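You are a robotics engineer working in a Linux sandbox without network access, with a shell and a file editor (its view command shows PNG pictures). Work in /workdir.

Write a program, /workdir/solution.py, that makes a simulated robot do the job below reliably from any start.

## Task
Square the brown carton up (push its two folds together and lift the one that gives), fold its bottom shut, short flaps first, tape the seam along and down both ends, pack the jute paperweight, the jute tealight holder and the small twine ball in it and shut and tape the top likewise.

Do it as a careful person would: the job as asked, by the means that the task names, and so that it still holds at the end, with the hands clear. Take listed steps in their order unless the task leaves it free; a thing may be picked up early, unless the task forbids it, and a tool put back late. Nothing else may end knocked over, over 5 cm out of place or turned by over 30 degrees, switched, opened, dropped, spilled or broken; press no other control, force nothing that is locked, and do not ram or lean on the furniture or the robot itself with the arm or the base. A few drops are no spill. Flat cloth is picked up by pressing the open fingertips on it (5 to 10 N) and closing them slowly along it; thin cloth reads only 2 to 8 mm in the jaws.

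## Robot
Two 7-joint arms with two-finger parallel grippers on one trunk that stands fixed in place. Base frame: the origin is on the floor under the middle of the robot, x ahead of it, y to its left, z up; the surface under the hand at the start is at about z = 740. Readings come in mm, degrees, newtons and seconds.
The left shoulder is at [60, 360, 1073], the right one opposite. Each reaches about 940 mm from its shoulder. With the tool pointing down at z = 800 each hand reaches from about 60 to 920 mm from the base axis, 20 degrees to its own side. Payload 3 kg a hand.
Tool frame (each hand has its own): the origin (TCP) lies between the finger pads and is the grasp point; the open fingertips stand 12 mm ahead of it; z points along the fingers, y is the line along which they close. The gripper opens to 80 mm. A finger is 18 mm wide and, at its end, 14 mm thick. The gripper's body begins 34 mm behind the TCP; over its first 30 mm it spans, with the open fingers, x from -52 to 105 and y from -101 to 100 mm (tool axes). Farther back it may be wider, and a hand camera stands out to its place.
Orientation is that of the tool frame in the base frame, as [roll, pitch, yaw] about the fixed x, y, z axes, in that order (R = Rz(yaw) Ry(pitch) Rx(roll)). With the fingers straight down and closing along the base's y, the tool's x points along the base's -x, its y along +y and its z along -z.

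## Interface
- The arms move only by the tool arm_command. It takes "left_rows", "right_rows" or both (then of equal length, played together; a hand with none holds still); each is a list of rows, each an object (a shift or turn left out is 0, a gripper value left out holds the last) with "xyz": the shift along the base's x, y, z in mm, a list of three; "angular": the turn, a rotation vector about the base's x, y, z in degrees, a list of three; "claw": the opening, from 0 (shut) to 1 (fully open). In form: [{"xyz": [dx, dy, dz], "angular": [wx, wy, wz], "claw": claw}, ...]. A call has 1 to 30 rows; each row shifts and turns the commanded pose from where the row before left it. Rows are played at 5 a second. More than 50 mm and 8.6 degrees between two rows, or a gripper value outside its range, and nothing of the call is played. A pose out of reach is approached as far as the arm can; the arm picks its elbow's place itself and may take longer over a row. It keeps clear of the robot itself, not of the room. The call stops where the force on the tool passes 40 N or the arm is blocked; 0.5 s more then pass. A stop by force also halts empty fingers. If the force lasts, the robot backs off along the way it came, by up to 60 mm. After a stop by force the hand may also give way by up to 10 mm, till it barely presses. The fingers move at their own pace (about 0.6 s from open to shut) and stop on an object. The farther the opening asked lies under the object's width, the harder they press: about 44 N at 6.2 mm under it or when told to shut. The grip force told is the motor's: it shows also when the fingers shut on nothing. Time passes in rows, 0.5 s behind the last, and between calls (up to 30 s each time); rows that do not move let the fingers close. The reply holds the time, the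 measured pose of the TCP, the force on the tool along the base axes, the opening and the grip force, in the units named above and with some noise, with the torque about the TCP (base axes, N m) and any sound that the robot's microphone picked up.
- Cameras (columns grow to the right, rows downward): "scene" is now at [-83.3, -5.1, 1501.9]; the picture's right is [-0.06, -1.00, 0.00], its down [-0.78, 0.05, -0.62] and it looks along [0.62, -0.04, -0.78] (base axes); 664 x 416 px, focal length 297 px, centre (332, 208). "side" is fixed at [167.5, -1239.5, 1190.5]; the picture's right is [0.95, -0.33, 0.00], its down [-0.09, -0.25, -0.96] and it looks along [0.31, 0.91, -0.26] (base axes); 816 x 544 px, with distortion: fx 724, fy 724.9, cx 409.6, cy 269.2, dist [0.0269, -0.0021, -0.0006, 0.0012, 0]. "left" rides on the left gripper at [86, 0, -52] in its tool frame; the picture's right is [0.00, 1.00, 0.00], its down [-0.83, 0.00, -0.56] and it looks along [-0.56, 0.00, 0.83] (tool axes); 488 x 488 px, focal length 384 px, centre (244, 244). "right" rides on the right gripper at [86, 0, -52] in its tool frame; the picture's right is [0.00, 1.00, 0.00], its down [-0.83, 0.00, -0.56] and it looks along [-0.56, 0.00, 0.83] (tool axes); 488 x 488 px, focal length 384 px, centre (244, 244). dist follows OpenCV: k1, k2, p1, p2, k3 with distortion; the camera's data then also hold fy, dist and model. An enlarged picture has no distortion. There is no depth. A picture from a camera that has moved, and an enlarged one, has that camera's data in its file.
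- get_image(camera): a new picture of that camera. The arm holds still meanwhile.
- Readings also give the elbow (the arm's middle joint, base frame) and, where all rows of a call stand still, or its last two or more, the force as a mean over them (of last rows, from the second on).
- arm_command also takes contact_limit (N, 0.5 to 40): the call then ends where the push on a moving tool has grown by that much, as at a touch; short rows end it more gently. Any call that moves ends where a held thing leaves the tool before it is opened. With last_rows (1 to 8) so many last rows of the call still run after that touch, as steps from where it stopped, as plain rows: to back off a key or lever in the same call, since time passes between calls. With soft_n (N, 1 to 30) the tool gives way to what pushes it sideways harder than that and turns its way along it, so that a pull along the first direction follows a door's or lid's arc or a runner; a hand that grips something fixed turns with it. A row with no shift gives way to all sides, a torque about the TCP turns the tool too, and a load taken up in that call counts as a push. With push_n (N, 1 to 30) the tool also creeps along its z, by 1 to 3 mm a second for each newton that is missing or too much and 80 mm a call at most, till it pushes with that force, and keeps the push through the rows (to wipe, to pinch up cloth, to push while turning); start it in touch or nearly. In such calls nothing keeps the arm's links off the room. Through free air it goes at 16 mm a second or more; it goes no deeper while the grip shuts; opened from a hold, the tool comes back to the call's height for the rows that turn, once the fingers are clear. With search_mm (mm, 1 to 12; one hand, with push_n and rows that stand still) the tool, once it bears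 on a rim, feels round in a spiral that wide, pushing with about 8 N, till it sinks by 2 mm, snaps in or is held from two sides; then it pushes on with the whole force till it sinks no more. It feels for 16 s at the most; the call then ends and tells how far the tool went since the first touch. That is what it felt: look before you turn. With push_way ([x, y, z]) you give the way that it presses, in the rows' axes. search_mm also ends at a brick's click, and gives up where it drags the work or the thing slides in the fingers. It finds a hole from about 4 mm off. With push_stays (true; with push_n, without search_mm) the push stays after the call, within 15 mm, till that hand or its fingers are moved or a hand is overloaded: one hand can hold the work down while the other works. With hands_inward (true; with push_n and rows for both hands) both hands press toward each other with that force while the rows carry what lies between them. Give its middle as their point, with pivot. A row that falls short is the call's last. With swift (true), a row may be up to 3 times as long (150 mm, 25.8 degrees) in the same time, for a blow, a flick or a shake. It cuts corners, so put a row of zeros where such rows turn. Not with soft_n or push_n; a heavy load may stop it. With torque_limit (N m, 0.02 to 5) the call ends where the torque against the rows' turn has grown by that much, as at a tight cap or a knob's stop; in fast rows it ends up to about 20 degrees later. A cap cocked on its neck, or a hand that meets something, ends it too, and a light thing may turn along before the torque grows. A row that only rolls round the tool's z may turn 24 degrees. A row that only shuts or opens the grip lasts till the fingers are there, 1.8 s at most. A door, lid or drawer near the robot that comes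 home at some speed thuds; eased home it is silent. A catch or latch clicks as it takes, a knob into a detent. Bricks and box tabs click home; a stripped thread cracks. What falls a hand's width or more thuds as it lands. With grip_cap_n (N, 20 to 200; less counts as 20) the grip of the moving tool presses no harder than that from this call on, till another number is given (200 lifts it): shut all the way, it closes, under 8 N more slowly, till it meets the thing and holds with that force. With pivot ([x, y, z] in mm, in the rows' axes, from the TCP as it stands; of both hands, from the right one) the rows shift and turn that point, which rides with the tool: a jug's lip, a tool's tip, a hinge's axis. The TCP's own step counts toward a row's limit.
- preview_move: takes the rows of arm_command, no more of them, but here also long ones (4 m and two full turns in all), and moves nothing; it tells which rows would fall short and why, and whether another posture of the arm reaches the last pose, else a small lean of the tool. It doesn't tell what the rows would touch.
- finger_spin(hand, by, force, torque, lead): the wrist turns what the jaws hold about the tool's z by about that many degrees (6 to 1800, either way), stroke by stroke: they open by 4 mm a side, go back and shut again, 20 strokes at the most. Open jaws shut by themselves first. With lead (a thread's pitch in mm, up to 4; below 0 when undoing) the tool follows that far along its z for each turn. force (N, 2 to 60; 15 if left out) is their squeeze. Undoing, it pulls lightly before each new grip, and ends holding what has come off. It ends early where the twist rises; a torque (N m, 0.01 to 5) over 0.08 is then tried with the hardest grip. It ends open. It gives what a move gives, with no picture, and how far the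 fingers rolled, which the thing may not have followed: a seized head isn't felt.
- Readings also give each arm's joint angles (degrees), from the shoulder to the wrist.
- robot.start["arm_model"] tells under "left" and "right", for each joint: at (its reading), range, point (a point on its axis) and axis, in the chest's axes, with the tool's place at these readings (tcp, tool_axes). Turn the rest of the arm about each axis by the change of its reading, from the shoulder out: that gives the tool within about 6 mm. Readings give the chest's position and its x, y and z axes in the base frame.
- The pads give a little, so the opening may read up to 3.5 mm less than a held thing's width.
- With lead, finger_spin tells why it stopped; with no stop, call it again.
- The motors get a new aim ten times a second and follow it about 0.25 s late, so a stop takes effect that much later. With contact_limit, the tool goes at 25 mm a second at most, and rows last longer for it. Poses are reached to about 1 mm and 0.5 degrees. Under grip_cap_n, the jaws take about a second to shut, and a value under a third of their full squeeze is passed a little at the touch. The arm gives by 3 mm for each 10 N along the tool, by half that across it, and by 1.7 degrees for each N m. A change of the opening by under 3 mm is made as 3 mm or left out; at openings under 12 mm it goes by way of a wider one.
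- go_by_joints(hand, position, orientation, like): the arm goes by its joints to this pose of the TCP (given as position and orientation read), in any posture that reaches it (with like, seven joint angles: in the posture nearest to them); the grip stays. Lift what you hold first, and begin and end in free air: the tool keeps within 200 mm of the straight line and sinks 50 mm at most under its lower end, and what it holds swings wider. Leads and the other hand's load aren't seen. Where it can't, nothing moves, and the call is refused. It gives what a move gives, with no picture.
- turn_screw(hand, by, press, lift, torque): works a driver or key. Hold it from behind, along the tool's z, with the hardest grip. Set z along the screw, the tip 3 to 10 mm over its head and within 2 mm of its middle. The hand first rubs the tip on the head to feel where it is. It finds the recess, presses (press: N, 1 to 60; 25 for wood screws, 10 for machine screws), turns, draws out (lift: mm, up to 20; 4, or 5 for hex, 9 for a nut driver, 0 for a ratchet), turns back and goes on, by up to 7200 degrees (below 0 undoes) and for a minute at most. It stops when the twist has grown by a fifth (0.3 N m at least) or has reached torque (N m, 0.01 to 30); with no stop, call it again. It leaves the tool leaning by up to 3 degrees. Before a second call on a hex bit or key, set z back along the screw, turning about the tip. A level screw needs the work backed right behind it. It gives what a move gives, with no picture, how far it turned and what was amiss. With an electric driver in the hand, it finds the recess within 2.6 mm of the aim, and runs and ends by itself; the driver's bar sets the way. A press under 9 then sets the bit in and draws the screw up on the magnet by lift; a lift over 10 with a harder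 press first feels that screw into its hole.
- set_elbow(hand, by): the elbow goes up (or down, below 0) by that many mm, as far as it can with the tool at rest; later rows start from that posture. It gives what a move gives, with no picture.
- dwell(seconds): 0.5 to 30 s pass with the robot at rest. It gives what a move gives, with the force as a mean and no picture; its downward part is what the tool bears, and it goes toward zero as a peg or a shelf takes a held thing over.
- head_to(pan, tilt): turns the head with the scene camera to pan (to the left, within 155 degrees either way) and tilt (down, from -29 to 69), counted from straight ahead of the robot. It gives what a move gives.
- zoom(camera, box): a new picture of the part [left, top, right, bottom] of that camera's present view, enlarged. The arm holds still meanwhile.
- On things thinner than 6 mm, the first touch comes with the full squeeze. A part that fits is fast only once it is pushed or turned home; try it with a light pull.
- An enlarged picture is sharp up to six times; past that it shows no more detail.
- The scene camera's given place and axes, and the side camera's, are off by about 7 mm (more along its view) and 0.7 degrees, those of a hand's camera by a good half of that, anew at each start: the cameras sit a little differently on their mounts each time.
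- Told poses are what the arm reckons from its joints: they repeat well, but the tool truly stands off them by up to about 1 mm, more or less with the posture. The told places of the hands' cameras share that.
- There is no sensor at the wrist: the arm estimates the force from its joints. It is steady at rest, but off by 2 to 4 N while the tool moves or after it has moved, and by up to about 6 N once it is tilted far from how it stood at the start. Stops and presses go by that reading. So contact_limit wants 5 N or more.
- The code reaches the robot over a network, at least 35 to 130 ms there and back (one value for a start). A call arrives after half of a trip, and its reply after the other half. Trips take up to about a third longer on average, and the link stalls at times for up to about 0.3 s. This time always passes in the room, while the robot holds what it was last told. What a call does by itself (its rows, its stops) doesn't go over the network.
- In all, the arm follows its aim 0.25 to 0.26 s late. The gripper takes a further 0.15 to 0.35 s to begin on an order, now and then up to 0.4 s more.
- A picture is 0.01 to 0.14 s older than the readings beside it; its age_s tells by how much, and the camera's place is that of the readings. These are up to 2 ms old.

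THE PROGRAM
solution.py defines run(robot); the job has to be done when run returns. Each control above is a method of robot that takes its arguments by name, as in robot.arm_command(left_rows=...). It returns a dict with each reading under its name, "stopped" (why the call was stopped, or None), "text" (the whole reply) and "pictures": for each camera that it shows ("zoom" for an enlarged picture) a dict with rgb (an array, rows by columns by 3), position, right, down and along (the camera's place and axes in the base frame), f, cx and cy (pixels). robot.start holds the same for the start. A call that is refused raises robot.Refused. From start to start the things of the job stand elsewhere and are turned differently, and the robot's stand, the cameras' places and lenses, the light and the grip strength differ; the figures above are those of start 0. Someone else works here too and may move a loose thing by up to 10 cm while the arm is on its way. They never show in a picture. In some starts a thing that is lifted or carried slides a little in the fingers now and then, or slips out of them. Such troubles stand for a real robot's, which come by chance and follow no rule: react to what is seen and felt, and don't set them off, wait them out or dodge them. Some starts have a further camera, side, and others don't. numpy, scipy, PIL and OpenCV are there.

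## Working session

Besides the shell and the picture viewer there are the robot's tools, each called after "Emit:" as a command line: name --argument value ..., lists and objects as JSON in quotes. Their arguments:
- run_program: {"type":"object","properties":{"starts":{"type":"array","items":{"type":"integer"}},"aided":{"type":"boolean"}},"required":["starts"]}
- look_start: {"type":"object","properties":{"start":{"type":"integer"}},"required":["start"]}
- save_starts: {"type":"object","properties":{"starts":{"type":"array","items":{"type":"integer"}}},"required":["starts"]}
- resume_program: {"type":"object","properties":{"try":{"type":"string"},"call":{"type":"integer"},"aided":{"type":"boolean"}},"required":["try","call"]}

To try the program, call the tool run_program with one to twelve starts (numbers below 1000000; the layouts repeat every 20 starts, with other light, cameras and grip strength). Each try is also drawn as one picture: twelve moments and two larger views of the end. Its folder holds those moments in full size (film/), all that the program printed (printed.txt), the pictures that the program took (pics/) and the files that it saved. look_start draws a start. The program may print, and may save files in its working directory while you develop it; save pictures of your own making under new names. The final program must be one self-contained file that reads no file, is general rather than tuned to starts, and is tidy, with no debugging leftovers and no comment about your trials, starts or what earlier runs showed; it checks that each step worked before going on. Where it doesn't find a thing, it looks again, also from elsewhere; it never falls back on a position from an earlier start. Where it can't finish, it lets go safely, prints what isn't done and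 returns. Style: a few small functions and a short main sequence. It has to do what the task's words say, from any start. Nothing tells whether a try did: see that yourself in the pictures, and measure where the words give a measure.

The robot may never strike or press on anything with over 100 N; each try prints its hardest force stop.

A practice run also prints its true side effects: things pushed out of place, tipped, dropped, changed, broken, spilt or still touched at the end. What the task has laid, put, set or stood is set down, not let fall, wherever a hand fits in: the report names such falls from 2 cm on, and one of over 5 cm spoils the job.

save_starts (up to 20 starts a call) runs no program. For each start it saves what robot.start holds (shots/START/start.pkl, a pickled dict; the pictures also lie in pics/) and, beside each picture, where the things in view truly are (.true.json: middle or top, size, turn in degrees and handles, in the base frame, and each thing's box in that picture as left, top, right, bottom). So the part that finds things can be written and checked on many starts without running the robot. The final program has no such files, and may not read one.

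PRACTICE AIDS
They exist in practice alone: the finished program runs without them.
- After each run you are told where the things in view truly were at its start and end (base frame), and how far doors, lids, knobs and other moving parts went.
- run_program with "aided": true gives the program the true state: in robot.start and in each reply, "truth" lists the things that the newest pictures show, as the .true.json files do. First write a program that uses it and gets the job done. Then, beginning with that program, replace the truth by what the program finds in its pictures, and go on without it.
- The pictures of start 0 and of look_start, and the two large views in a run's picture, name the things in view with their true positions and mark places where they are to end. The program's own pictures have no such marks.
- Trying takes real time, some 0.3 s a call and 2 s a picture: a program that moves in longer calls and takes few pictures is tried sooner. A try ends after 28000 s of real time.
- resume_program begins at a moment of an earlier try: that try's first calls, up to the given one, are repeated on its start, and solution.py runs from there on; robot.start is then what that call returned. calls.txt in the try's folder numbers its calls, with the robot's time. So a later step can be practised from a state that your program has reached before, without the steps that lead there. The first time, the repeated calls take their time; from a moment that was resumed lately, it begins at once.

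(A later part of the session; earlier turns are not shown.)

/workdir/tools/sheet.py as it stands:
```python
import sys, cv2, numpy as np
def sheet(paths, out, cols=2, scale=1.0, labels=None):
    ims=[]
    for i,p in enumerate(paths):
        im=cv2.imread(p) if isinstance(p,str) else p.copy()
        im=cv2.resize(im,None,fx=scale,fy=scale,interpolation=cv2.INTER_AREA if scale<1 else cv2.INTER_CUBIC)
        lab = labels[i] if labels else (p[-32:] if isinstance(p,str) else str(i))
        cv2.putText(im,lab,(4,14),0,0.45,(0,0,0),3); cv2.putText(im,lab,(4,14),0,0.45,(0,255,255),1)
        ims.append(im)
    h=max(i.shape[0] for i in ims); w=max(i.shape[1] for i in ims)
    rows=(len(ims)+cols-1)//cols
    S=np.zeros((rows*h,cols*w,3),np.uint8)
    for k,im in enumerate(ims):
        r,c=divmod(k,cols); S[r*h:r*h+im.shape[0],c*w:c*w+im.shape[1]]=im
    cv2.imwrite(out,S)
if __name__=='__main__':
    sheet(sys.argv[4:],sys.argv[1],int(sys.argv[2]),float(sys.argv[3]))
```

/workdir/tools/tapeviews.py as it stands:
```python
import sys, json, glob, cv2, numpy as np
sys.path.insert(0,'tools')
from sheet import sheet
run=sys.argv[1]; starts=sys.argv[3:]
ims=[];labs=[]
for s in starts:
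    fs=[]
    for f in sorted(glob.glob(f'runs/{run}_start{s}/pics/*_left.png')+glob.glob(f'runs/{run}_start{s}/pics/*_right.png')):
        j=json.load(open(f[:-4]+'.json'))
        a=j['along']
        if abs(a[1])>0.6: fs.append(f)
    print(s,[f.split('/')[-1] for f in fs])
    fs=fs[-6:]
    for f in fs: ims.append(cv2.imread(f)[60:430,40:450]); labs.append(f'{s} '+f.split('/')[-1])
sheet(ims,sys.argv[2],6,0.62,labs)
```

Emit:
run_program --starts '[240,241,242,243,244,245,246,247,248,249]'

```text
start 240: the program ran to its end; ended at 1234 s after 672 calls; force stops 0; side effects: none; picture: runs/113_start240/film.png
truly, at the start (base frame, mm): brown carton middle [547.0, -151.0, 742.0], turned -83.0 degrees; jute paperweight middle [496.0, 182.0, 765.0], turned 20.0 degrees; brown carton inside top [503.0, -156.0, 828.0], turned -83.0 degrees; jute tealight holder middle [530.0, 88.0, 769.0], turned 20.0 degrees; small twine ball middle [462.0, 276.0, 770.0], turned 20.0 degrees; brown carton front bottom flap middle [454.0, -162.0, 742.0], turned to 0.0 degrees (shut 90.0, open 0.0); brown carton back bottom flap middle [474.0, -330.0, 752.0], turned to 0.0 degrees (shut 90.0, open 0.0); brown carton left bottom flap middle [454.0, -126.0, 749.0], turned to 0.0 degrees (shut 90.0, open 0.0); brown carton back wall middle [568.0, -319.0, 752.0], turned to 178.0 degrees (shut 90.0, open 0.0); brown carton left wall middle [543.0, -116.0, 749.0], turned to 2.0 degrees (shut 90.0, open 0.0); brown carton right bottom flap middle [482.0, -365.0, 745.0], turned to -0.0 degrees (shut 90.0, open 0.0); brown carton right wall middle [572.0, -354.0, 745.0], turned to 2.0 degrees (shut 90.0, open 0.0); project board middle [496.0, 182.0, 744.0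], turned 20.0 degrees; brown carton front top flap middle [640.0, -139.0, 742.0], turned to 0.0 degrees (shut 90.0, open 0.0); brown carton back top flap middle [661.0, -308.0, 752.0], turned to 0.0 degrees (shut 90.0, open 0.0); brown carton left top flap middle [632.0, -105.0, 749.0], turned to 0.0 degrees (shut 90.0, open 0.0)
truly, at the end (base frame, mm): brown carton middle [473.0, -190.0, 792.0], turned -91.0 degrees; jute paperweight middle [410.0, -97.0, 764.0], turned 0.0 degrees; brown carton inside top [386.0, -190.0, 748.0], turned -91.0 degrees; jute tealight holder middle [408.0, -264.0, 767.0], turned 49.0 degrees; small twine ball middle [405.0, -182.0, 764.0], turned 31.0 degrees; red tape gun middle [484.0, -568.0, 769.0], turned 0.0 degrees; brown carton right wall middle [385.0, -312.0, 792.0], turned to 89.6 degrees (shut 90.0, open 0.0); brown carton right top flap middle [385.0, -269.0, 839.0], turned to 90.0 degrees (shut 90.0, open 0.0); brown carton right bottom flap middle [385.0, -269.0, 745.0], turned to 89.7 degrees (shut 90.0, open 0.0); brown carton front top flap middle [430.0, -190.0, 843.0], turned to 90.2 degrees (shut 90.0, open 0.0); brown carton back top flap middle [343.0, -190.0, 843.0], turned to 90.3 degrees (shut 90.0, open 0.0); lining kit tray middle [610.0, 708.0, 758.0], turned -90.0 degrees
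truly, parts that move: brown carton front bottom flap turns from 90 (shut) to 0 (open) degrees: 0 at the start, -2.6 to 90.3 on the way, 90 at the end; brown carton back bottom flap turns from 90 (shut) to 0 (open) degrees: 0 at the start, -0.1 to 90.3 on the way, 90 at the end; brown carton left bottom flap turns from 90 (shut) to 0 (open) degrees: 0 at the start, -3.8 to 126.6 on the way, 89.7 at the end; brown carton back wall turns from 90 (shut) to 0 (open) degrees: 178 at the start, 49.2 to 178 on the way, 90.4 at the end; brown carton left wall turns from 90 (shut) to 0 (open) degrees: 2 at the start, 2 to 130.8 on the way, 89.6 at the end; brown carton right bottom flap turns from 90 (shut) to 0 (open) degrees: -0 at the start, -0.1 to 123.4 on the way, 89.7 at the end; brown carton right wall turns from 90 (shut) to 0 (open) degrees: 2 at the start, 2 to 130.8 on the way, 89.6 at the end; brown carton front top flap turns from 90 (shut) to 0 (open) degrees: 0 at the start, 0 to 90.3 on the way, 90.2 at the end
Trouble: the arm was stopped (stopped in row 4 (right hand): the held thing left the tool; the commanded pose is now the measured one).
The carton is packed, shut and taped.

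start 241: the program ran to its end; ended at 1205 s after 646 calls; force stops 0; side effects: none; picture: runs/113_start241/film.png
truly, at the start (base frame, mm): brown carton middle [420.0, -90.0, 742.0], turned -90.0 degrees; jute paperweight middle [431.0, 269.0, 765.0], turned -32.0 degrees; brown carton inside top [375.0, -90.0, 828.0], turned -90.0 degrees; jute tealight holder middle [378.0, 184.0, 769.0], turned -32.0 degrees; small twine ball middle [483.0, 354.0, 770.0], turned -32.0 degrees; carton leaflet middle [715.0, -145.0, 873.0], turned -90.0 degrees; brown carton front top flap middle [514.0, -90.0, 742.0], turned to 0.0 degrees (shut 90.0, open 0.0); brown carton left top flap middle [510.0, -55.0, 749.0], turned to 0.0 degrees (shut 90.0, open 0.0); brown carton back top flap middle [514.0, -260.0, 752.0], turned to 0.0 degrees (shut 90.0, open 0.0); brown carton left wall middle [420.0, -55.0, 749.0], turned to 2.0 degrees (shut 90.0, open 0.0); brown carton back wall middle [420.0, -260.0, 752.0], turned to 178.0 degrees (shut 90.0, open 0.0); project board middle [431.0, 269.0, 744.0], turned -32.0 degrees; brown carton left bottom flap middle [330.0, -55.0, 749.0], turned to 0.0 degrees (shut 90.0, open 0.0); brown carton front bottom flap middle [326.0, -90.0, 742.0], turned to 0.0 degrees (shut 90.0, open 0.0); brown carton back bottom flap middle [326.0, -260.0, 752.0], turned to 0.0 degrees (shut 90.0, open 0.0); red tape gun middle [450.0, -479.0, 769.0], turned 0.0 degrees
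truly, at the end (base frame, mm): brown carton middle [477.0, -192.0, 792.0], turned -90.0 degrees; jute paperweight middle [412.0, -101.0, 764.0], turned 2.0 degrees; brown carton inside top [390.0, -192.0, 748.0], turned -90.0 degrees; jute tealight holder middle [414.0, -268.0, 767.0], turned -4.0 degrees; small twine ball middle [409.0, -187.0, 764.0], turned -30.0 degrees; red tape gun middle [448.0, -482.0, 769.0], turned 1.0 degrees; brown carton right top flap middle [389.0, -274.0, 839.0], turned to 90.0 degrees (shut 90.0, open 0.0); brown carton right wall middle [390.0, -317.0, 792.0], turned to 88.2 degrees (shut 90.0, open 0.0); brown carton back top flap middle [347.0, -198.0, 843.0], turned to 90.3 degrees (shut 90.0, open 0.0); brown carton front top flap middle [434.0, -192.0, 843.0], turned to 90.2 degrees (shut 90.0, open 0.0); brown carton back wall middle [303.0, -198.0, 792.0], turned to 91.8 degrees (shut 90.0, open 0.0); brown carton back bottom flap middle [347.0, -198.0, 742.0], turned to 90.0 degrees (shut 90.0, open 0.0); brown carton left top flap middle [391.0, -116.0, 839.0], turned to 90.0 degrees (shut 90.0, open 0.0); brown carton front bottom flap middle [434.0, -192.0, 742.0], turned to 90.0 degrees (shut 90.0, open 0.0); lining kit tray middle [560.0, 758.0, 758.0], turned -90.0 degrees
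truly, parts that move: brown carton front top flap turns from 90 (shut) to 0 (open) degrees: 0 at the start, 0 to 90.3 on the way, 90.2 at the end; brown carton left top flap turns from 90 (shut) to 0 (open) degrees: 0 at the start, -0.9 to 123.1 on the way, 90 at the end; brown carton back top flap turns from 90 (shut) to 0 (open) degrees: 0 at the start, -1.8 to 90.3 on the way, 90.3 at the end; brown carton left wall turns from 90 (shut) to 0 (open) degrees: 2 at the start, 2 to 130 on the way, 88.2 at the end; brown carton back wall turns from 90 (shut) to 0 (open) degrees: 178 at the start, 50 to 178 on the way, 91.8 at the end; brown carton left bottom flap turns from 90 (shut) to 0 (open) degrees: 0 at the start, -3.3 to 123.1 on the way, 89.7 at the end; brown carton front bottom flap turns from 90 (shut) to 0 (open) degrees: 0 at the start, -1.3 to 90.3 on the way, 90 at the end; brown carton back bottom flap turns from 90 (shut) to 0 (open) degrees: 0 at the start, 0 to 90.2 on the way, 90 at the end
The carton is packed, shut and taped.

start 242: the program ran to its end; ended at 1103 s after 583 calls; force stops 0; side effects: none; picture: runs/113_start242/film.png
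truly, at the start (base frame, mm): brown carton middle [409.0, -45.0, 742.0], turned -104.0 degrees; jute paperweight middle [472.0, 290.0, 765.0], turned -45.0 degrees; brown carton inside top [366.0, -34.0, 828.0], turned -104.0 degrees; jute tealight holder middle [401.0, 219.0, 769.0], turned -45.0 degrees; small twine ball middle [542.0, 361.0, 770.0], turned -45.0 degrees; carton leaflet middle [683.0, -96.0, 873.0], turned -89.0 degrees; project board middle [472.0, 290.0, 744.0], turned -45.0 degrees; brown carton front top flap middle [500.0, -68.0, 742.0], turned to 0.0 degrees (shut 90.0, open 0.0); brown carton back top flap middle [459.0, -233.0, 752.0], turned to 0.0 degrees (shut 90.0, open 0.0); brown carton left top flap middle [505.0, -33.0, 749.0], turned to 0.0 degrees (shut 90.0, open 0.0); brown carton back wall middle [368.0, -210.0, 752.0], turned to 178.0 degrees (shut 90.0, open 0.0); brown carton left wall middle [418.0, -11.0, 749.0], turned to 2.0 degrees (shut 90.0, open 0.0); red tape gun middle [478.0, -407.0, 769.0], turned -7.0 degrees; brown carton left bottom flap middle [331.0, 11.0, 749.0], turned to 0.0 degrees (shut 90.0, open 0.0); brown carton front bottom flap middle [318.0, -22.0, 742.0], turned to 0.0 degrees (shut 90.0, open 0.0); brown carton back bottom flap middle [277.0, -187.0, 752.0], turned to 0.0 degrees (shut 90.0, open 0.0)
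truly, at the end (base frame, mm): brown carton middle [472.0, -179.0, 792.0], turned -91.0 degrees; jute paperweight middle [411.0, -86.0, 764.0], turned 1.0 degrees; brown carton inside top [385.0, -177.0, 748.0], turned -91.0 degrees; jute tealight holder middle [409.0, -254.0, 767.0], turned -19.0 degrees; small twine ball middle [404.0, -174.0, 764.0], turned -47.0 degrees; brown carton right top flap middle [382.0, -258.0, 839.0], turned to 90.0 degrees (shut 90.0, open 0.0); brown carton right wall middle [382.0, -301.0, 792.0], turned to 88.2 degrees (shut 90.0, open 0.0); red tape gun middle [477.0, -409.0, 769.0], turned -7.0 degrees; brown carton front top flap middle [429.0, -178.0, 843.0], turned to 90.2 degrees (shut 90.0, open 0.0); brown carton back top flap middle [341.0, -181.0, 843.0], turned to 90.3 degrees (shut 90.0, open 0.0); brown carton right bottom flap middle [382.0, -258.0, 745.0], turned to 89.7 degrees (shut 90.0, open 0.0); brown carton back wall middle [298.0, -180.0, 792.0], turned to 91.8 degrees (shut 90.0, open 0.0); brown carton left top flap middle [388.0, -101.0, 839.0], turned to 90.0 degrees (shut 90.0, open 0.0); brown carton front bottom flap middle [429.0, -178.0, 742.0], turned to 90.0 degrees (shut 90.0, open 0.0); brown carton back bottom flap middle [341.0, -181.0, 742.0], turned to 90.0 degrees (shut 90.0, open 0.0); brown carton left bottom flap middle [388.0, -101.0, 745.0], turned to 89.7 degrees (shut 90.0, open 0.0)
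truly, parts that move: brown carton front top flap turns from 90 (shut) to 0 (open) degrees: 0 at the start, 0 to 90.3 on the way, 90.2 at the end; brown carton back top flap turns from 90 (shut) to 0 (open) degrees: 0 at the start, -1.5 to 90.3 on the way, 90.3 at the end; brown carton left top flap turns from 90 (shut) to 0 (open) degrees: 0 at the start, -1 to 123 on the way, 90 at the end; brown carton back wall turns from 90 (shut) to 0 (open) degrees: 178 at the start, 51.3 to 178 on the way, 91.8 at the end; brown carton left wall turns from 90 (shut) to 0 (open) degrees: 2 at the start, 2 to 128.7 on the way, 88.2 at the end; brown carton left bottom flap turns from 90 (shut) to 0 (open) degrees: 0 at the start, -3.4 to 125.8 on the way, 89.7 at the end; brown carton front bottom flap turns from 90 (shut) to 0 (open) degrees: 0 at the start, -2.4 to 90.3 on the way, 90 at the end; brown carton back bottom flap turns from 90 (shut) to 0 (open) degrees: 0 at the start, -0.1 to 90.3 on the way, 90 at the end
The carton is packed, shut and taped.

start 243: the program ran to its end; ended at 1166 s after 635 calls; force stops 0; side effects: none; picture: runs/113_start243/film.png
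truly, at the start (base frame, mm): jute paperweight middle [505.0, 95.0, 765.0], turned -153.0 degrees; brown carton inside top [425.0, -240.0, 828.0], turned -90.0 degrees; jute tealight holder middle [459.0, 184.0, 769.0], turned -153.0 degrees; small twine ball middle [551.0, 6.0, 770.0], turned -153.0 degrees; brown carton back top flap middle [564.0, -410.0, 752.0], turned to 0.0 degrees (shut 90.0, open 0.0); brown carton right top flap middle [560.0, -445.0, 745.0], turned to -0.0 degrees (shut 90.0, open 0.0); brown carton back wall middle [470.0, -410.0, 752.0], turned to 178.0 degrees (shut 90.0, open 0.0); brown carton right wall middle [470.0, -445.0, 745.0], turned to 2.0 degrees (shut 90.0, open 0.0); carton leaflet middle [765.0, -295.0, 873.0], turned -90.0 degrees; brown carton back bottom flap middle [376.0, -410.0, 752.0], turned to 0.0 degrees (shut 90.0, open 0.0); brown carton right bottom flap middle [380.0, -445.0, 745.0], turned to -0.0 degrees (shut 90.0, open 0.0); red tape gun middle [500.0, -629.0, 769.0], turned 0.0 degrees; brown carton front top flap middle [564.0, -240.0, 742.0], turned to 0.0 degrees (shut 90.0, open 0.0); project board middle [505.0, 95.0, 744.0], turned -153.0 degrees; brown carton left top flap middle [560.0, -205.0, 749.0], turned to 0.0 degrees (shut 90.0, open 0.0); brown carton left wall middle [470.0, -205.0, 749.0], turned to 2.0 degrees (shut 90.0, open 0.0)
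truly, at the end (base frame, mm): brown carton middle [468.0, -187.0, 792.0], turned -89.0 degrees; jute paperweight middle [401.0, -96.0, 764.0], turned -178.0 degrees; brown carton inside top [382.0, -187.0, 748.0], turned -89.0 degrees; jute tealight holder middle [406.0, -260.0, 767.0], turned -128.0 degrees; small twine ball middle [401.0, -181.0, 764.0], turned -121.0 degrees; red tape gun middle [499.0, -629.0, 769.0], turned 0.0 degrees; brown carton right wall middle [383.0, -312.0, 792.0], turned to 88.1 degrees (shut 90.0, open 0.0); brown carton right top flap middle [381.0, -269.0, 839.0], turned to 90.0 degrees (shut 90.0, open 0.0); lining kit tray middle [610.0, 608.0, 758.0], turned -90.0 degrees
truly, parts that move: brown carton back top flap turns from 90 (shut) to 0 (open) degrees: 0 at the start, -3.8 to 90.3 on the way, 90.3 at the end; brown carton right top flap turns from 90 (shut) to 0 (open) degrees: -0 at the start, -2.2 to 123.5 on the way, 90 at the end; brown carton back wall turns from 90 (shut) to 0 (open) degrees: 178 at the start, 49.7 to 178 on the way, 91.9 at the end; brown carton right wall turns from 90 (shut) to 0 (open) degrees: 2 at the start, 2 to 130.3 on the way, 88.1 at the end; brown carton back bottom flap turns from 90 (shut) to 0 (open) degrees: 0 at the start, -0.2 to 90.2 on the way, 90 at the end; brown carton right bottom flap turns from 90 (shut) to 0 (open) degrees: -0 at the start, -0.1 to 123.1 on the way, 89.7 at the end; brown carton front top flap turns from 90 (shut) to 0 (open) degrees: 0 at the start, 0 to 90.3 on the way, 90.2 at the end; brown carton left top flap turns from 90 (shut) to 0 (open) degrees: 0 at the start, -1.2 to 124.4 on the way, 90 at the end
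Trouble: the left hand fell short.
Trouble: the hand met something beside the jute tealight holder.
The carton is packed, shut and taped.

start 244: the program ran to its end; ended at 1106 s after 602 calls; force stops 1, the hardest at 40 N; side effects: none; picture: runs/113_start244/film.png
truly, at the start (base frame, mm): brown carton middle [570.0, -190.0, 742.0], turned -90.0 degrees; jute paperweight middle [720.0, 152.0, 765.0], turned 34.0 degrees; brown carton inside top [525.0, -190.0, 828.0], turned -90.0 degrees; jute tealight holder middle [776.0, 69.0, 769.0], turned 34.0 degrees; small twine ball middle [664.0, 235.0, 770.0], turned 34.0 degrees; brown carton back bottom flap middle [476.0, -360.0, 752.0], turned to 0.0 degrees (shut 90.0, open 0.0); brown carton back wall middle [570.0, -360.0, 752.0], turned to 178.0 degrees (shut 90.0, open 0.0); brown carton right bottom flap middle [480.0, -395.0, 745.0], turned to -0.0 degrees (shut 90.0, open 0.0); brown carton right wall middle [570.0, -395.0, 745.0], turned to 2.0 degrees (shut 90.0, open 0.0); brown carton front bottom flap middle [476.0, -190.0, 742.0], turned to 0.0 degrees (shut 90.0, open 0.0); brown carton left bottom flap middle [480.0, -155.0, 749.0], turned to 0.0 degrees (shut 90.0, open 0.0); brown carton back top flap middle [664.0, -360.0, 752.0], turned to 0.0 degrees (shut 90.0, open 0.0); brown carton left wall middle [570.0, -155.0, 749.0], turned to 2.0 degrees (shut 90.0, open 0.0); brown carton right top flap middle [660.0, -395.0, 745.0], turned to -0.0 degrees (shut 90.0, open 0.0); brown carton front top flap middle [664.0, -190.0, 742.0], turned to 0.0 degrees (shut 90.0, open 0.0); brown carton left top flap middle [660.0, -155.0, 749.0], turned to 0.0 degrees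 (shut 90.0, open 0.0)
truly, at the end (base frame, mm): brown carton middle [547.0, -221.0, 792.0], turned -91.0 degrees; jute paperweight middle [484.0, -129.0, 764.0], turned 1.0 degrees; brown carton inside top [461.0, -220.0, 748.0], turned -91.0 degrees; jute tealight holder middle [480.0, -292.0, 767.0], turned 54.0 degrees; small twine ball middle [480.0, -213.0, 764.0], turned 45.0 degrees; red tape gun middle [601.0, -580.0, 769.0], turned 0.0 degrees; brown carton right wall middle [458.0, -344.0, 792.0], turned to 88.2 degrees (shut 90.0, open 0.0); brown carton right top flap middle [458.0, -301.0, 839.0], turned to 90.0 degrees (shut 90.0, open 0.0); brown carton front top flap middle [504.0, -221.0, 843.0], turned to 90.2 degrees (shut 90.0, open 0.0); brown carton right bottom flap middle [458.0, -301.0, 745.0], turned to 89.7 degrees (shut 90.0, open 0.0); brown carton back top flap middle [417.0, -224.0, 843.0], turned to 90.3 degrees (shut 90.0, open 0.0)
truly, parts that move: brown carton back bottom flap turns from 90 (shut) to 0 (open) degrees: 0 at the start, -1.1 to 90.3 on the way, 90 at the end; brown carton back wall turns from 90 (shut) to 0 (open) degrees: 178 at the start, 55 to 178 on the way, 91.8 at the end; brown carton right bottom flap turns from 90 (shut) to 0 (open) degrees: -0 at the start, -0.1 to 121.1 on the way, 89.7 at the end; brown carton right wall turns from 90 (shut) to 0 (open) degrees: 2 at the start, 2 to 125 on the way, 88.2 at the end; brown carton front bottom flap turns from 90 (shut) to 0 (open) degrees: 0 at the start, -0.2 to 90.3 on the way, 90 at the end; brown carton left bottom flap turns from 90 (shut) to 0 (open) degrees: 0 at the start, -4.2 to 126.5 on the way, 89.7 at the end; brown carton back top flap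 turns from 90 (shut) to 0 (open) degrees: 0 at the start, -2.3 to 90.3 on the way, 90.3 at the end; brown carton left wall turns from 90 (shut) to 0 (open) degrees: 2 at the start, 2 to 125 on the way, 88.2 at the end
The carton is packed, shut and taped.

start 245: the program ran to its end; ended at 1279 s after 670 calls; force stops 0; side effects: none; picture: runs/113_start245/film.png
truly, at the start (base frame, mm): brown carton middle [637.0, -209.0, 742.0], turned -89.0 degrees; jute paperweight middle [703.0, 113.0, 765.0], turned -158.0 degrees; brown carton inside top [592.0, -210.0, 828.0], turned -89.0 degrees; jute tealight holder middle [666.0, 206.0, 769.0], turned -158.0 degrees; small twine ball middle [741.0, 21.0, 770.0], turned -158.0 degrees; brown carton back bottom flap middle [546.0, -381.0, 752.0], turned to 0.0 degrees (shut 90.0, open 0.0); brown carton front bottom flap middle [543.0, -211.0, 742.0], turned to 0.0 degrees (shut 90.0, open 0.0); brown carton right bottom flap middle [550.0, -416.0, 745.0], turned to -0.0 degrees (shut 90.0, open 0.0); brown carton left bottom flap middle [546.0, -176.0, 749.0], turned to 0.0 degrees (shut 90.0, open 0.0); brown carton back wall middle [640.0, -379.0, 752.0], turned to 178.0 degrees (shut 90.0, open 0.0); brown carton right wall middle [640.0, -414.0, 745.0], turned to 2.0 degrees (shut 90.0, open 0.0); brown carton left wall middle [636.0, -174.0, 749.0], turned to 2.0 degrees (shut 90.0, open 0.0); project board middle [703.0, 113.0, 744.0], turned -158.0 degrees; brown carton back top flap middle [733.0, -377.0, 752.0], turned to 0.0 degrees (shut 90.0, open 0.0); brown carton right top flap middle [730.0, -413.0, 745.0], turned to -0.0 degrees (shut 90.0, open 0.0); brown carton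 front top flap middle [730.0, -208.0, 742.0], turned to 0.0 degrees (shut 90.0, open 0.0)
truly, at the end (base frame, mm): brown carton middle [668.0, -161.0, 792.0], turned -91.0 degrees; jute paperweight middle [602.0, -75.0, 763.0], turned -180.0 degrees; brown carton inside top [582.0, -160.0, 748.0], turned -91.0 degrees; jute tealight holder middle [604.0, -245.0, 767.0], turned -141.0 degrees; small twine ball middle [600.0, -155.0, 764.0], turned -136.0 degrees; red tape gun middle [765.0, -624.0, 769.0], turned -1.0 degrees; brown carton right wall middle [580.0, -284.0, 792.0], turned to 88.2 degrees (shut 90.0, open 0.0); brown carton right top flap middle [580.0, -241.0, 839.0], turned to 90.0 degrees (shut 90.0, open 0.0)
truly, parts that move: brown carton back bottom flap turns from 90 (shut) to 0 (open) degrees: 0 at the start, -1.8 to 90.1 on the way, 90 at the end; brown carton front bottom flap turns from 90 (shut) to 0 (open) degrees: 0 at the start, -1.1 to 90.3 on the way, 90 at the end; brown carton right bottom flap turns from 90 (shut) to 0 (open) degrees: -0 at the start, -0 to 123.8 on the way, 89.7 at the end; brown carton left bottom flap turns from 90 (shut) to 0 (open) degrees: 0 at the start, -3 to 122.1 on the way, 89.7 at the end; brown carton back wall turns from 90 (shut) to 0 (open) degrees: 178 at the start, 47.1 to 178 on the way, 91.8 at the end; brown carton right wall turns from 90 (shut) to 0 (open) degrees: 2 at the start, 2 to 132.9 on the way, 88.2 at the end; brown carton left wall turns from 90 (shut) to 0 (open) degrees: 2 at the start, 2 to 132.9 on the way, 88.2 at the end; brown carton back top flap turns from 90 (shut) to 0 (open) degrees: 0 at the start, -3.8 to 90.3 on the way, 90.3 at the end
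The carton is packed, shut and taped.

start 246: the program ran to its end; ended at 1098 s after 602 calls; force stops 1, the hardest at 40 N; side effects: none; picture: runs/113_start246/film.png
truly, at the start (base frame, mm): brown carton middle [405.0, -196.0, 742.0], turned -67.0 degrees; jute paperweight middle [419.0, 121.0, 765.0], turned -8.0 degrees; brown carton inside top [364.0, -214.0, 828.0], turned -67.0 degrees; jute tealight holder middle [405.0, 22.0, 769.0], turned -8.0 degrees; small twine ball middle [433.0, 220.0, 770.0], turned -8.0 degrees; brown carton back wall middle [473.0, -352.0, 752.0], turned to 178.0 degrees (shut 90.0, open 0.0); brown carton right wall middle [487.0, -384.0, 745.0], turned to 2.0 degrees (shut 90.0, open 0.0); brown carton back bottom flap middle [386.0, -389.0, 752.0], turned to 0.0 degrees (shut 90.0, open 0.0); brown carton right bottom flap middle [404.0, -420.0, 745.0], turned to -0.0 degrees (shut 90.0, open 0.0); brown carton back top flap middle [559.0, -314.0, 752.0], turned to 0.0 degrees (shut 90.0, open 0.0); project board middle [419.0, 121.0, 744.0], turned -8.0 degrees; brown carton right top flap middle [569.0, -348.0, 745.0], turned to -0.0 degrees (shut 90.0, open 0.0); red tape gun middle [511.0, -570.0, 769.0], turned 11.0 degrees; brown carton left top flap middle [474.0, -128.0, 749.0], turned to 0.0 degrees (shut 90.0, open 0.0); brown carton left wall middle [391.0, -164.0, 749.0], turned to 2.0 degrees (shut 90.0, open 0.0); brown carton front bottom flap middle [319.0, -233.0, 742.0], turned to 0.0 degrees (shut 90.0, open 0.0)
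truly, at the end (base frame, mm): brown carton middle [472.0, -281.0, 792.0], turned -92.0 degrees; jute paperweight middle [409.0, -194.0, 763.0], turned -1.0 degrees; brown carton inside top [386.0, -278.0, 748.0], turned -92.0 degrees; jute tealight holder middle [405.0, -364.0, 767.0], turned 40.0 degrees; small twine ball middle [405.0, -271.0, 764.0], turned 13.0 degrees; red tape gun middle [513.0, -571.0, 769.0], turned 11.0 degrees; brown carton right top flap middle [382.0, -359.0, 839.0], turned to 90.0 degrees (shut 90.0, open 0.0); brown carton right wall middle [382.0, -402.0, 792.0], turned to 88.2 degrees (shut 90.0, open 0.0); brown carton front top flap middle [429.0, -279.0, 843.0], turned to 90.2 degrees (shut 90.0, open 0.0); brown carton back top flap middle [342.0, -282.0, 843.0], turned to 90.3 degrees (shut 90.0, open 0.0); brown carton right bottom flap middle [382.0, -359.0, 745.0], turned to 89.7 degrees (shut 90.0, open 0.0); brown carton back wall middle [299.0, -280.0, 792.0], turned to 91.8 degrees (shut 90.0, open 0.0); brown carton front bottom flap middle [429.0, -279.0, 742.0], turned to 90.0 degrees (shut 90.0, open 0.0); brown carton left top flap middle [389.0, -202.0, 839.0], turned to 90.0 degrees (shut 90.0, open 0.0); lining kit tray middle [610.0, 658.0, 758.0], turned -90.0 degrees; brown carton back bottom flap middle [342.0, -282.0, 742.0], turned to 90.0 degrees (shut 90.0, open 0.0)
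truly, parts that move: brown carton back wall turns from 90 (shut) to 0 (open) degrees: 178 at the start, 54.8 to 178 on the way, 91.8 at the end; brown carton right wall turns from 90 (shut) to 0 (open) degrees: 2 at the start, 2 to 125.2 on the way, 88.2 at the end; brown carton back bottom flap turns from 90 (shut) to 0 (open) degrees: 0 at the start, 0 to 90.3 on the way, 90 at the end; brown carton right bottom flap turns from 90 (shut) to 0 (open) degrees: -0 at the start, -0.1 to 125.2 on the way, 89.7 at the end; brown carton back top flap turns from 90 (shut) to 0 (open) degrees: 0 at the start, -4.1 to 90.3 on the way, 90.3 at the end; brown carton right top flap turns from 90 (shut) to 0 (open) degrees: -0 at the start, -1.8 to 125.3 on the way, 90 at the end; brown carton left top flap turns from 90 (shut) to 0 (open) degrees: 0 at the start, -1.3 to 123.9 on the way, 90 at the end; brown carton left wall turns from 90 (shut) to 0 (open) degrees: 2 at the start, 2 to 125.2 on the way, 88.2 at the end
The carton is packed, shut and taped.

start 247: the program ran to its end; ended at 1070 s after 581 calls; force stops 0; side effects: none; picture: runs/113_start247/film.png
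truly, at the start (base frame, mm): brown carton middle [470.0, -140.0, 742.0], turned -90.0 degrees; jute paperweight middle [566.0, 148.0, 765.0], turned 98.0 degrees; brown carton inside top [425.0, -140.0, 828.0], turned -90.0 degrees; jute tealight holder middle [665.0, 163.0, 769.0], turned 98.0 degrees; small twine ball middle [467.0, 134.0, 770.0], turned 98.0 degrees; brown carton back top flap middle [564.0, -310.0, 752.0], turned to 0.0 degrees (shut 90.0, open 0.0); brown carton back wall middle [470.0, -310.0, 752.0], turned to 178.0 degrees (shut 90.0, open 0.0); brown carton front top flap middle [564.0, -140.0, 742.0], turned to 0.0 degrees (shut 90.0, open 0.0); carton leaflet middle [765.0, -195.0, 873.0], turned -90.0 degrees; project board middle [566.0, 148.0, 744.0], turned 98.0 degrees; brown carton left top flap middle [560.0, -105.0, 749.0], turned to 0.0 degrees (shut 90.0, open 0.0); brown carton left wall middle [470.0, -105.0, 749.0], turned to 2.0 degrees (shut 90.0, open 0.0); brown carton back bottom flap middle [376.0, -310.0, 752.0], turned to 0.0 degrees (shut 90.0, open 0.0); brown carton front bottom flap middle [376.0, -140.0, 742.0], turned to 0.0 degrees (shut 90.0, open 0.0); brown carton left bottom flap middle [380.0, -105.0, 749.0], turned to 0.0 degrees (shut 90.0, open 0.0); red tape gun middle [500.0, -529.0, 769.0], turned 0.0 degrees
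truly, at the end (base frame, mm): brown carton middle [472.0, -166.0, 792.0], turned -90.0 degrees; jute paperweight middle [407.0, -96.0, 774.0], turned 170.0 degrees; brown carton inside top [385.0, -165.0, 748.0], turned -90.0 degrees; jute tealight holder middle [400.0, -260.0, 767.0], turned 101.0 degrees; small twine ball middle [405.0, -162.0, 764.0], turned 127.0 degrees; red tape gun middle [501.0, -532.0, 769.0], turned 0.0 degrees; brown carton right wall middle [384.0, -290.0, 792.0], turned to 88.2 degrees (shut 90.0, open 0.0); brown carton right top flap middle [383.0, -247.0, 839.0], turned to 90.0 degrees (shut 90.0, open 0.0); brown carton front top flap middle [428.0, -166.0, 843.0], turned to 90.2 degrees (shut 90.0, open 0.0); brown carton back top flap middle [341.0, -170.0, 843.0], turned to 90.3 degrees (shut 90.0, open 0.0); lining kit tray middle [610.0, 708.0, 758.0], turned -90.0 degrees
truly, parts that move: brown carton back top flap turns from 90 (shut) to 0 (open) degrees: 0 at the start, -2.8 to 90.3 on the way, 90.3 at the end; brown carton back wall turns from 90 (shut) to 0 (open) degrees: 178 at the start, 49.8 to 178 on the way, 91.8 at the end; brown carton front top flap turns from 90 (shut) to 0 (open) degrees: 0 at the start, -0.1 to 90.2 on the way, 90.2 at the end; brown carton left top flap turns from 90 (shut) to 0 (open) degrees: 0 at the start, -1 to 116.2 on the way, 90 at the end; brown carton left wall turns from 90 (shut) to 0 (open) degrees: 2 at the start, 2 to 130.2 on the way, 88.2 at the end; brown carton back bottom flap turns from 90 (shut) to 0 (open) degrees: 0 at the start, 0 to 90.2 on the way, 90 at the end; brown carton front bottom flap turns from 90 (shut) to 0 (open) degrees: 0 at the start, -3.3 to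 90.3 on the way, 90 at the end; brown carton left bottom flap turns from 90 (shut) to 0 (open) degrees: 0 at the start, -3.9 to 127.4 on the way, 89.7 at the end
The carton is packed, shut and taped.

start 248: the program ran to its end; ended at 1306 s after 689 calls; force stops 0; side effects: none; picture: runs/113_start248/film.png
truly, at the start (base frame, mm): brown carton middle [660.0, -217.0, 742.0], turned -61.0 degrees; jute paperweight middle [751.0, 112.0, 765.0], turned 35.0 degrees; brown carton inside top [621.0, -238.0, 828.0], turned -61.0 degrees; jute tealight holder middle [809.0, 31.0, 769.0], turned 35.0 degrees; small twine ball middle [693.0, 194.0, 770.0], turned 35.0 degrees; project board middle [751.0, 112.0, 744.0], turned 35.0 degrees; brown carton left bottom flap middle [564.0, -229.0, 749.0], turned to 0.0 degrees (shut 90.0, open 0.0); brown carton front bottom flap middle [578.0, -262.0, 742.0], turned to 0.0 degrees (shut 90.0, open 0.0); brown carton left wall middle [643.0, -186.0, 749.0], turned to 2.0 degrees (shut 90.0, open 0.0); brown carton left top flap middle [722.0, -143.0, 749.0], turned to 0.0 degrees (shut 90.0, open 0.0); brown carton back bottom flap middle [660.0, -411.0, 752.0], turned to 0.0 degrees (shut 90.0, open 0.0); brown carton front top flap middle [743.0, -171.0, 742.0], turned to 0.0 degrees (shut 90.0, open 0.0); brown carton right bottom flap middle [680.0, -440.0, 745.0], turned to -0.0 degrees (shut 90.0, open 0.0); brown carton back wall middle [742.0, -366.0, 752.0], turned to 178.0 degrees (shut 90.0, open 0.0); brown carton right wall middle [759.0, -397.0, 745.0], turned to 2.0 degrees (shut 90.0, open 0.0)
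truly, at the end (base frame, mm): brown carton middle [672.0, -138.0, 792.0], turned -90.0 degrees; jute paperweight middle [605.0, -53.0, 763.0], turned 1.0 degrees; brown carton inside top [585.0, -138.0, 748.0], turned -90.0 degrees; jute tealight holder middle [582.0, -221.0, 767.0], turned 47.0 degrees; small twine ball middle [603.0, -131.0, 764.0], turned 50.0 degrees; red tape gun middle [718.0, -593.0, 769.0], turned 20.0 degrees; brown carton right wall middle [584.0, -262.0, 792.0], turned to 88.3 degrees (shut 90.0, open 0.0); brown carton right top flap middle [584.0, -219.0, 839.0], turned to 90.0 degrees (shut 90.0, open 0.0)
truly, parts that move: brown carton left bottom flap turns from 90 (shut) to 0 (open) degrees: 0 at the start, -3.7 to 123.5 on the way, 89.7 at the end; brown carton front bottom flap turns from 90 (shut) to 0 (open) degrees: 0 at the start, 0 to 90.3 on the way, 90 at the end; brown carton left wall turns from 90 (shut) to 0 (open) degrees: 2 at the start, 2 to 130.9 on the way, 88.3 at the end; brown carton left top flap turns from 90 (shut) to 0 (open) degrees: 0 at the start, -1.4 to 121.4 on the way, 90 at the end; brown carton back bottom flap turns from 90 (shut) to 0 (open) degrees: 0 at the start, -1.2 to 90.3 on the way, 90 at the end; brown carton front top flap turns from 90 (shut) to 0 (open) degrees: 0 at the start, -0.4 to 90.2 on the way, 90.1 at the end; brown carton right bottom flap turns from 90 (shut) to 0 (open) degrees: -0 at the start, -0.5 to 122.3 on the way, 89.7 at the end; brown carton back wall turns from 90 (shut) to 0 (open) degrees: 178 at the start, 49.1 to 178 on the way, 91.7 at the end
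The carton is packed, shut and taped.

start 249: the program ran to its end; ended at 1124 s after 610 calls; force stops 0; side effects: none; picture: runs/113_start249/film.png
truly, at the start (base frame, mm): jute paperweight middle [628.0, 199.0, 765.0], turned -84.0 degrees; brown carton inside top [505.0, -188.0, 828.0], turned -72.0 degrees; jute tealight holder middle [528.0, 188.0, 769.0], turned -84.0 degrees; small twine ball middle [727.0, 210.0, 770.0], turned -84.0 degrees; brown carton back wall middle [600.0, -335.0, 752.0], turned to 178.0 degrees (shut 90.0, open 0.0); brown carton right wall middle [611.0, -369.0, 745.0], turned to 2.0 degrees (shut 90.0, open 0.0); brown carton back bottom flap middle [511.0, -364.0, 752.0], turned to 0.0 degrees (shut 90.0, open 0.0); brown carton right bottom flap middle [525.0, -397.0, 745.0], turned to -0.0 degrees (shut 90.0, open 0.0); project board middle [628.0, 199.0, 744.0], turned -84.0 degrees; brown carton back top flap middle [689.0, -306.0, 752.0], turned to 0.0 degrees (shut 90.0, open 0.0); red tape gun middle [632.0, -511.0, 769.0], turned 5.0 degrees; brown carton front bottom flap middle [458.0, -203.0, 742.0], turned to 0.0 degrees (shut 90.0, open 0.0); brown carton left wall middle [536.0, -140.0, 749.0], turned to 2.0 degrees (shut 90.0, open 0.0); brown carton front top flap middle [636.0, -144.0, 742.0], turned to 0.0 degrees (shut 90.0, open 0.0); brown carton left bottom flap middle [450.0, -169.0, 749.0], turned to 0.0 degrees (shut 90.0, open 0.0); brown carton left top flap middle [621.0, -112.0, 749.0], turned to 0.0 degrees (shut 90.0, open 0.0)
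truly, at the end (base frame, mm): brown carton middle [592.0, -226.0, 792.0], turned -90.0 degrees; jute paperweight middle [526.0, -135.0, 764.0], turned 2.0 degrees; brown carton inside top [506.0, -227.0, 748.0], turned -90.0 degrees; jute tealight holder middle [530.0, -300.0, 767.0], turned -63.0 degrees; small twine ball middle [524.0, -220.0, 764.0], turned -70.0 degrees; red tape gun middle [635.0, -512.0, 769.0], turned 5.0 degrees; brown carton right top flap middle [505.0, -308.0, 839.0], turned to 90.0 degrees (shut 90.0, open 0.0); brown carton right wall middle [506.0, -351.0, 792.0], turned to 88.3 degrees (shut 90.0, open 0.0); brown carton front top flap middle [549.0, -227.0, 843.0], turned to 90.2 degrees (shut 90.0, open 0.0); brown carton back top flap middle [462.0, -232.0, 843.0], turned to 90.3 degrees (shut 90.0, open 0.0); brown carton right bottom flap middle [505.0, -308.0, 745.0], turned to 89.7 degrees (shut 90.0, open 0.0); brown carton back wall middle [419.0, -232.0, 792.0], turned to 91.7 degrees (shut 90.0, open 0.0); brown carton front bottom flap middle [549.0, -227.0, 742.0], turned to 90.0 degrees (shut 90.0, open 0.0); brown carton left top flap middle [507.0, -150.0, 839.0], turned to 90.0 degrees (shut 90.0, open 0.0); brown carton back bottom flap middle [462.0, -232.0, 742.0], turned to 90.0 degrees (shut 90.0, open 0.0)
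truly, parts that move: brown carton back wall turns from 90 (shut) to 0 (open) degrees: 178 at the start, 48.6 to 178 on the way, 91.7 at the end; brown carton right wall turns from 90 (shut) to 0 (open) degrees: 2 at the start, 2 to 131.4 on the way, 88.3 at the end; brown carton back bottom flap turns from 90 (shut) to 0 (open) degrees: 0 at the start, -1.1 to 90.3 on the way, 90 at the end; brown carton right bottom flap turns from 90 (shut) to 0 (open) degrees: -0 at the start, -0.1 to 124.2 on the way, 89.7 at the end; brown carton back top flap turns from 90 (shut) to 0 (open) degrees: 0 at the start, -3.4 to 90.3 on the way, 90.3 at the end; brown carton front bottom flap turns from 90 (shut) to 0 (open) degrees: 0 at the start, 0 to 90.3 on the way, 90 at the end; brown carton left wall turns from 90 (shut) to 0 (open) degrees: 2 at the start, 2 to 131.4 on the way, 88.3 at the end; brown carton front top flap turns from 90 (shut) to 0 (open) degrees: 0 at the start, 0 to 90.3 on the way, 90.2 at the end
Trouble: the jute tealight holder was missed.
The carton is packed, shut and taped.
```

```bash
cd /workdir && cmp solution.py dev/final_112/solution.py && echo same && mkdir -p view && python3 tools/tapeviews.py 113 view/a.png 240 241 242 243 244 && python3 tools/tapeviews.py 113 view/b.png 245 246 247 248 249; ls runs/113_start247/pics/*_left.png | tail -12; ls runs/113_start247
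```

```text
same
240 ['366_left.png', '372_right.png', '409_left.png', '416_right.png', '716_left.png', '722_right.png']
241 ['350_left.png', '356_right.png', '394_left.png', '400_right.png', '624_left.png', '630_right.png']
242 ['344_left.png', '350_right.png', '387_left.png', '394_right.png', '624_left.png', '630_right.png']
243 ['381_left.png', '387_right.png', '424_left.png', '431_right.png', '678_left.png', '684_right.png']
244 ['371_left.png', '378_right.png', '415_left.png', '421_right.png', '643_left.png', '649_right.png']
245 ['396_left.png', '402_right.png', '439_left.png', '445_right.png', '715_left.png', '721_right.png']
246 ['365_left.png', '372_right.png', '409_left.png', '415_right.png', '643_left.png', '650_right.png']
247 ['348_left.png', '354_right.png', '392_left.png', '398_right.png', '623_left.png', '629_right.png']
248 ['415_left.png', '421_right.png', '458_left.png', '464_right.png', '735_left.png', '741_right.png']
249 ['350_left.png', '357_right.png', '394_left.png', '400_right.png', '652_left.png', '659_right.png']
runs/113_start247/pics/420_left.png
runs/113_start247/pics/441_left.png
runs/113_start247/pics/444_left.png
runs/113_start247/pics/447_left.png
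runs/113_start247/pics/471_left.png
runs/113_start247/pics/474_left.png
runs/113_start247/pics/490_left.png
runs/113_start247/pics/503_left.png
runs/113_start247/pics/532_left.png
runs/113_start247/pics/547_left.png
runs/113_start247/pics/620_left.png
runs/113_start247/pics/623_left.png
calls.txt
film
film.png
pics
printed.txt
solution.py
```

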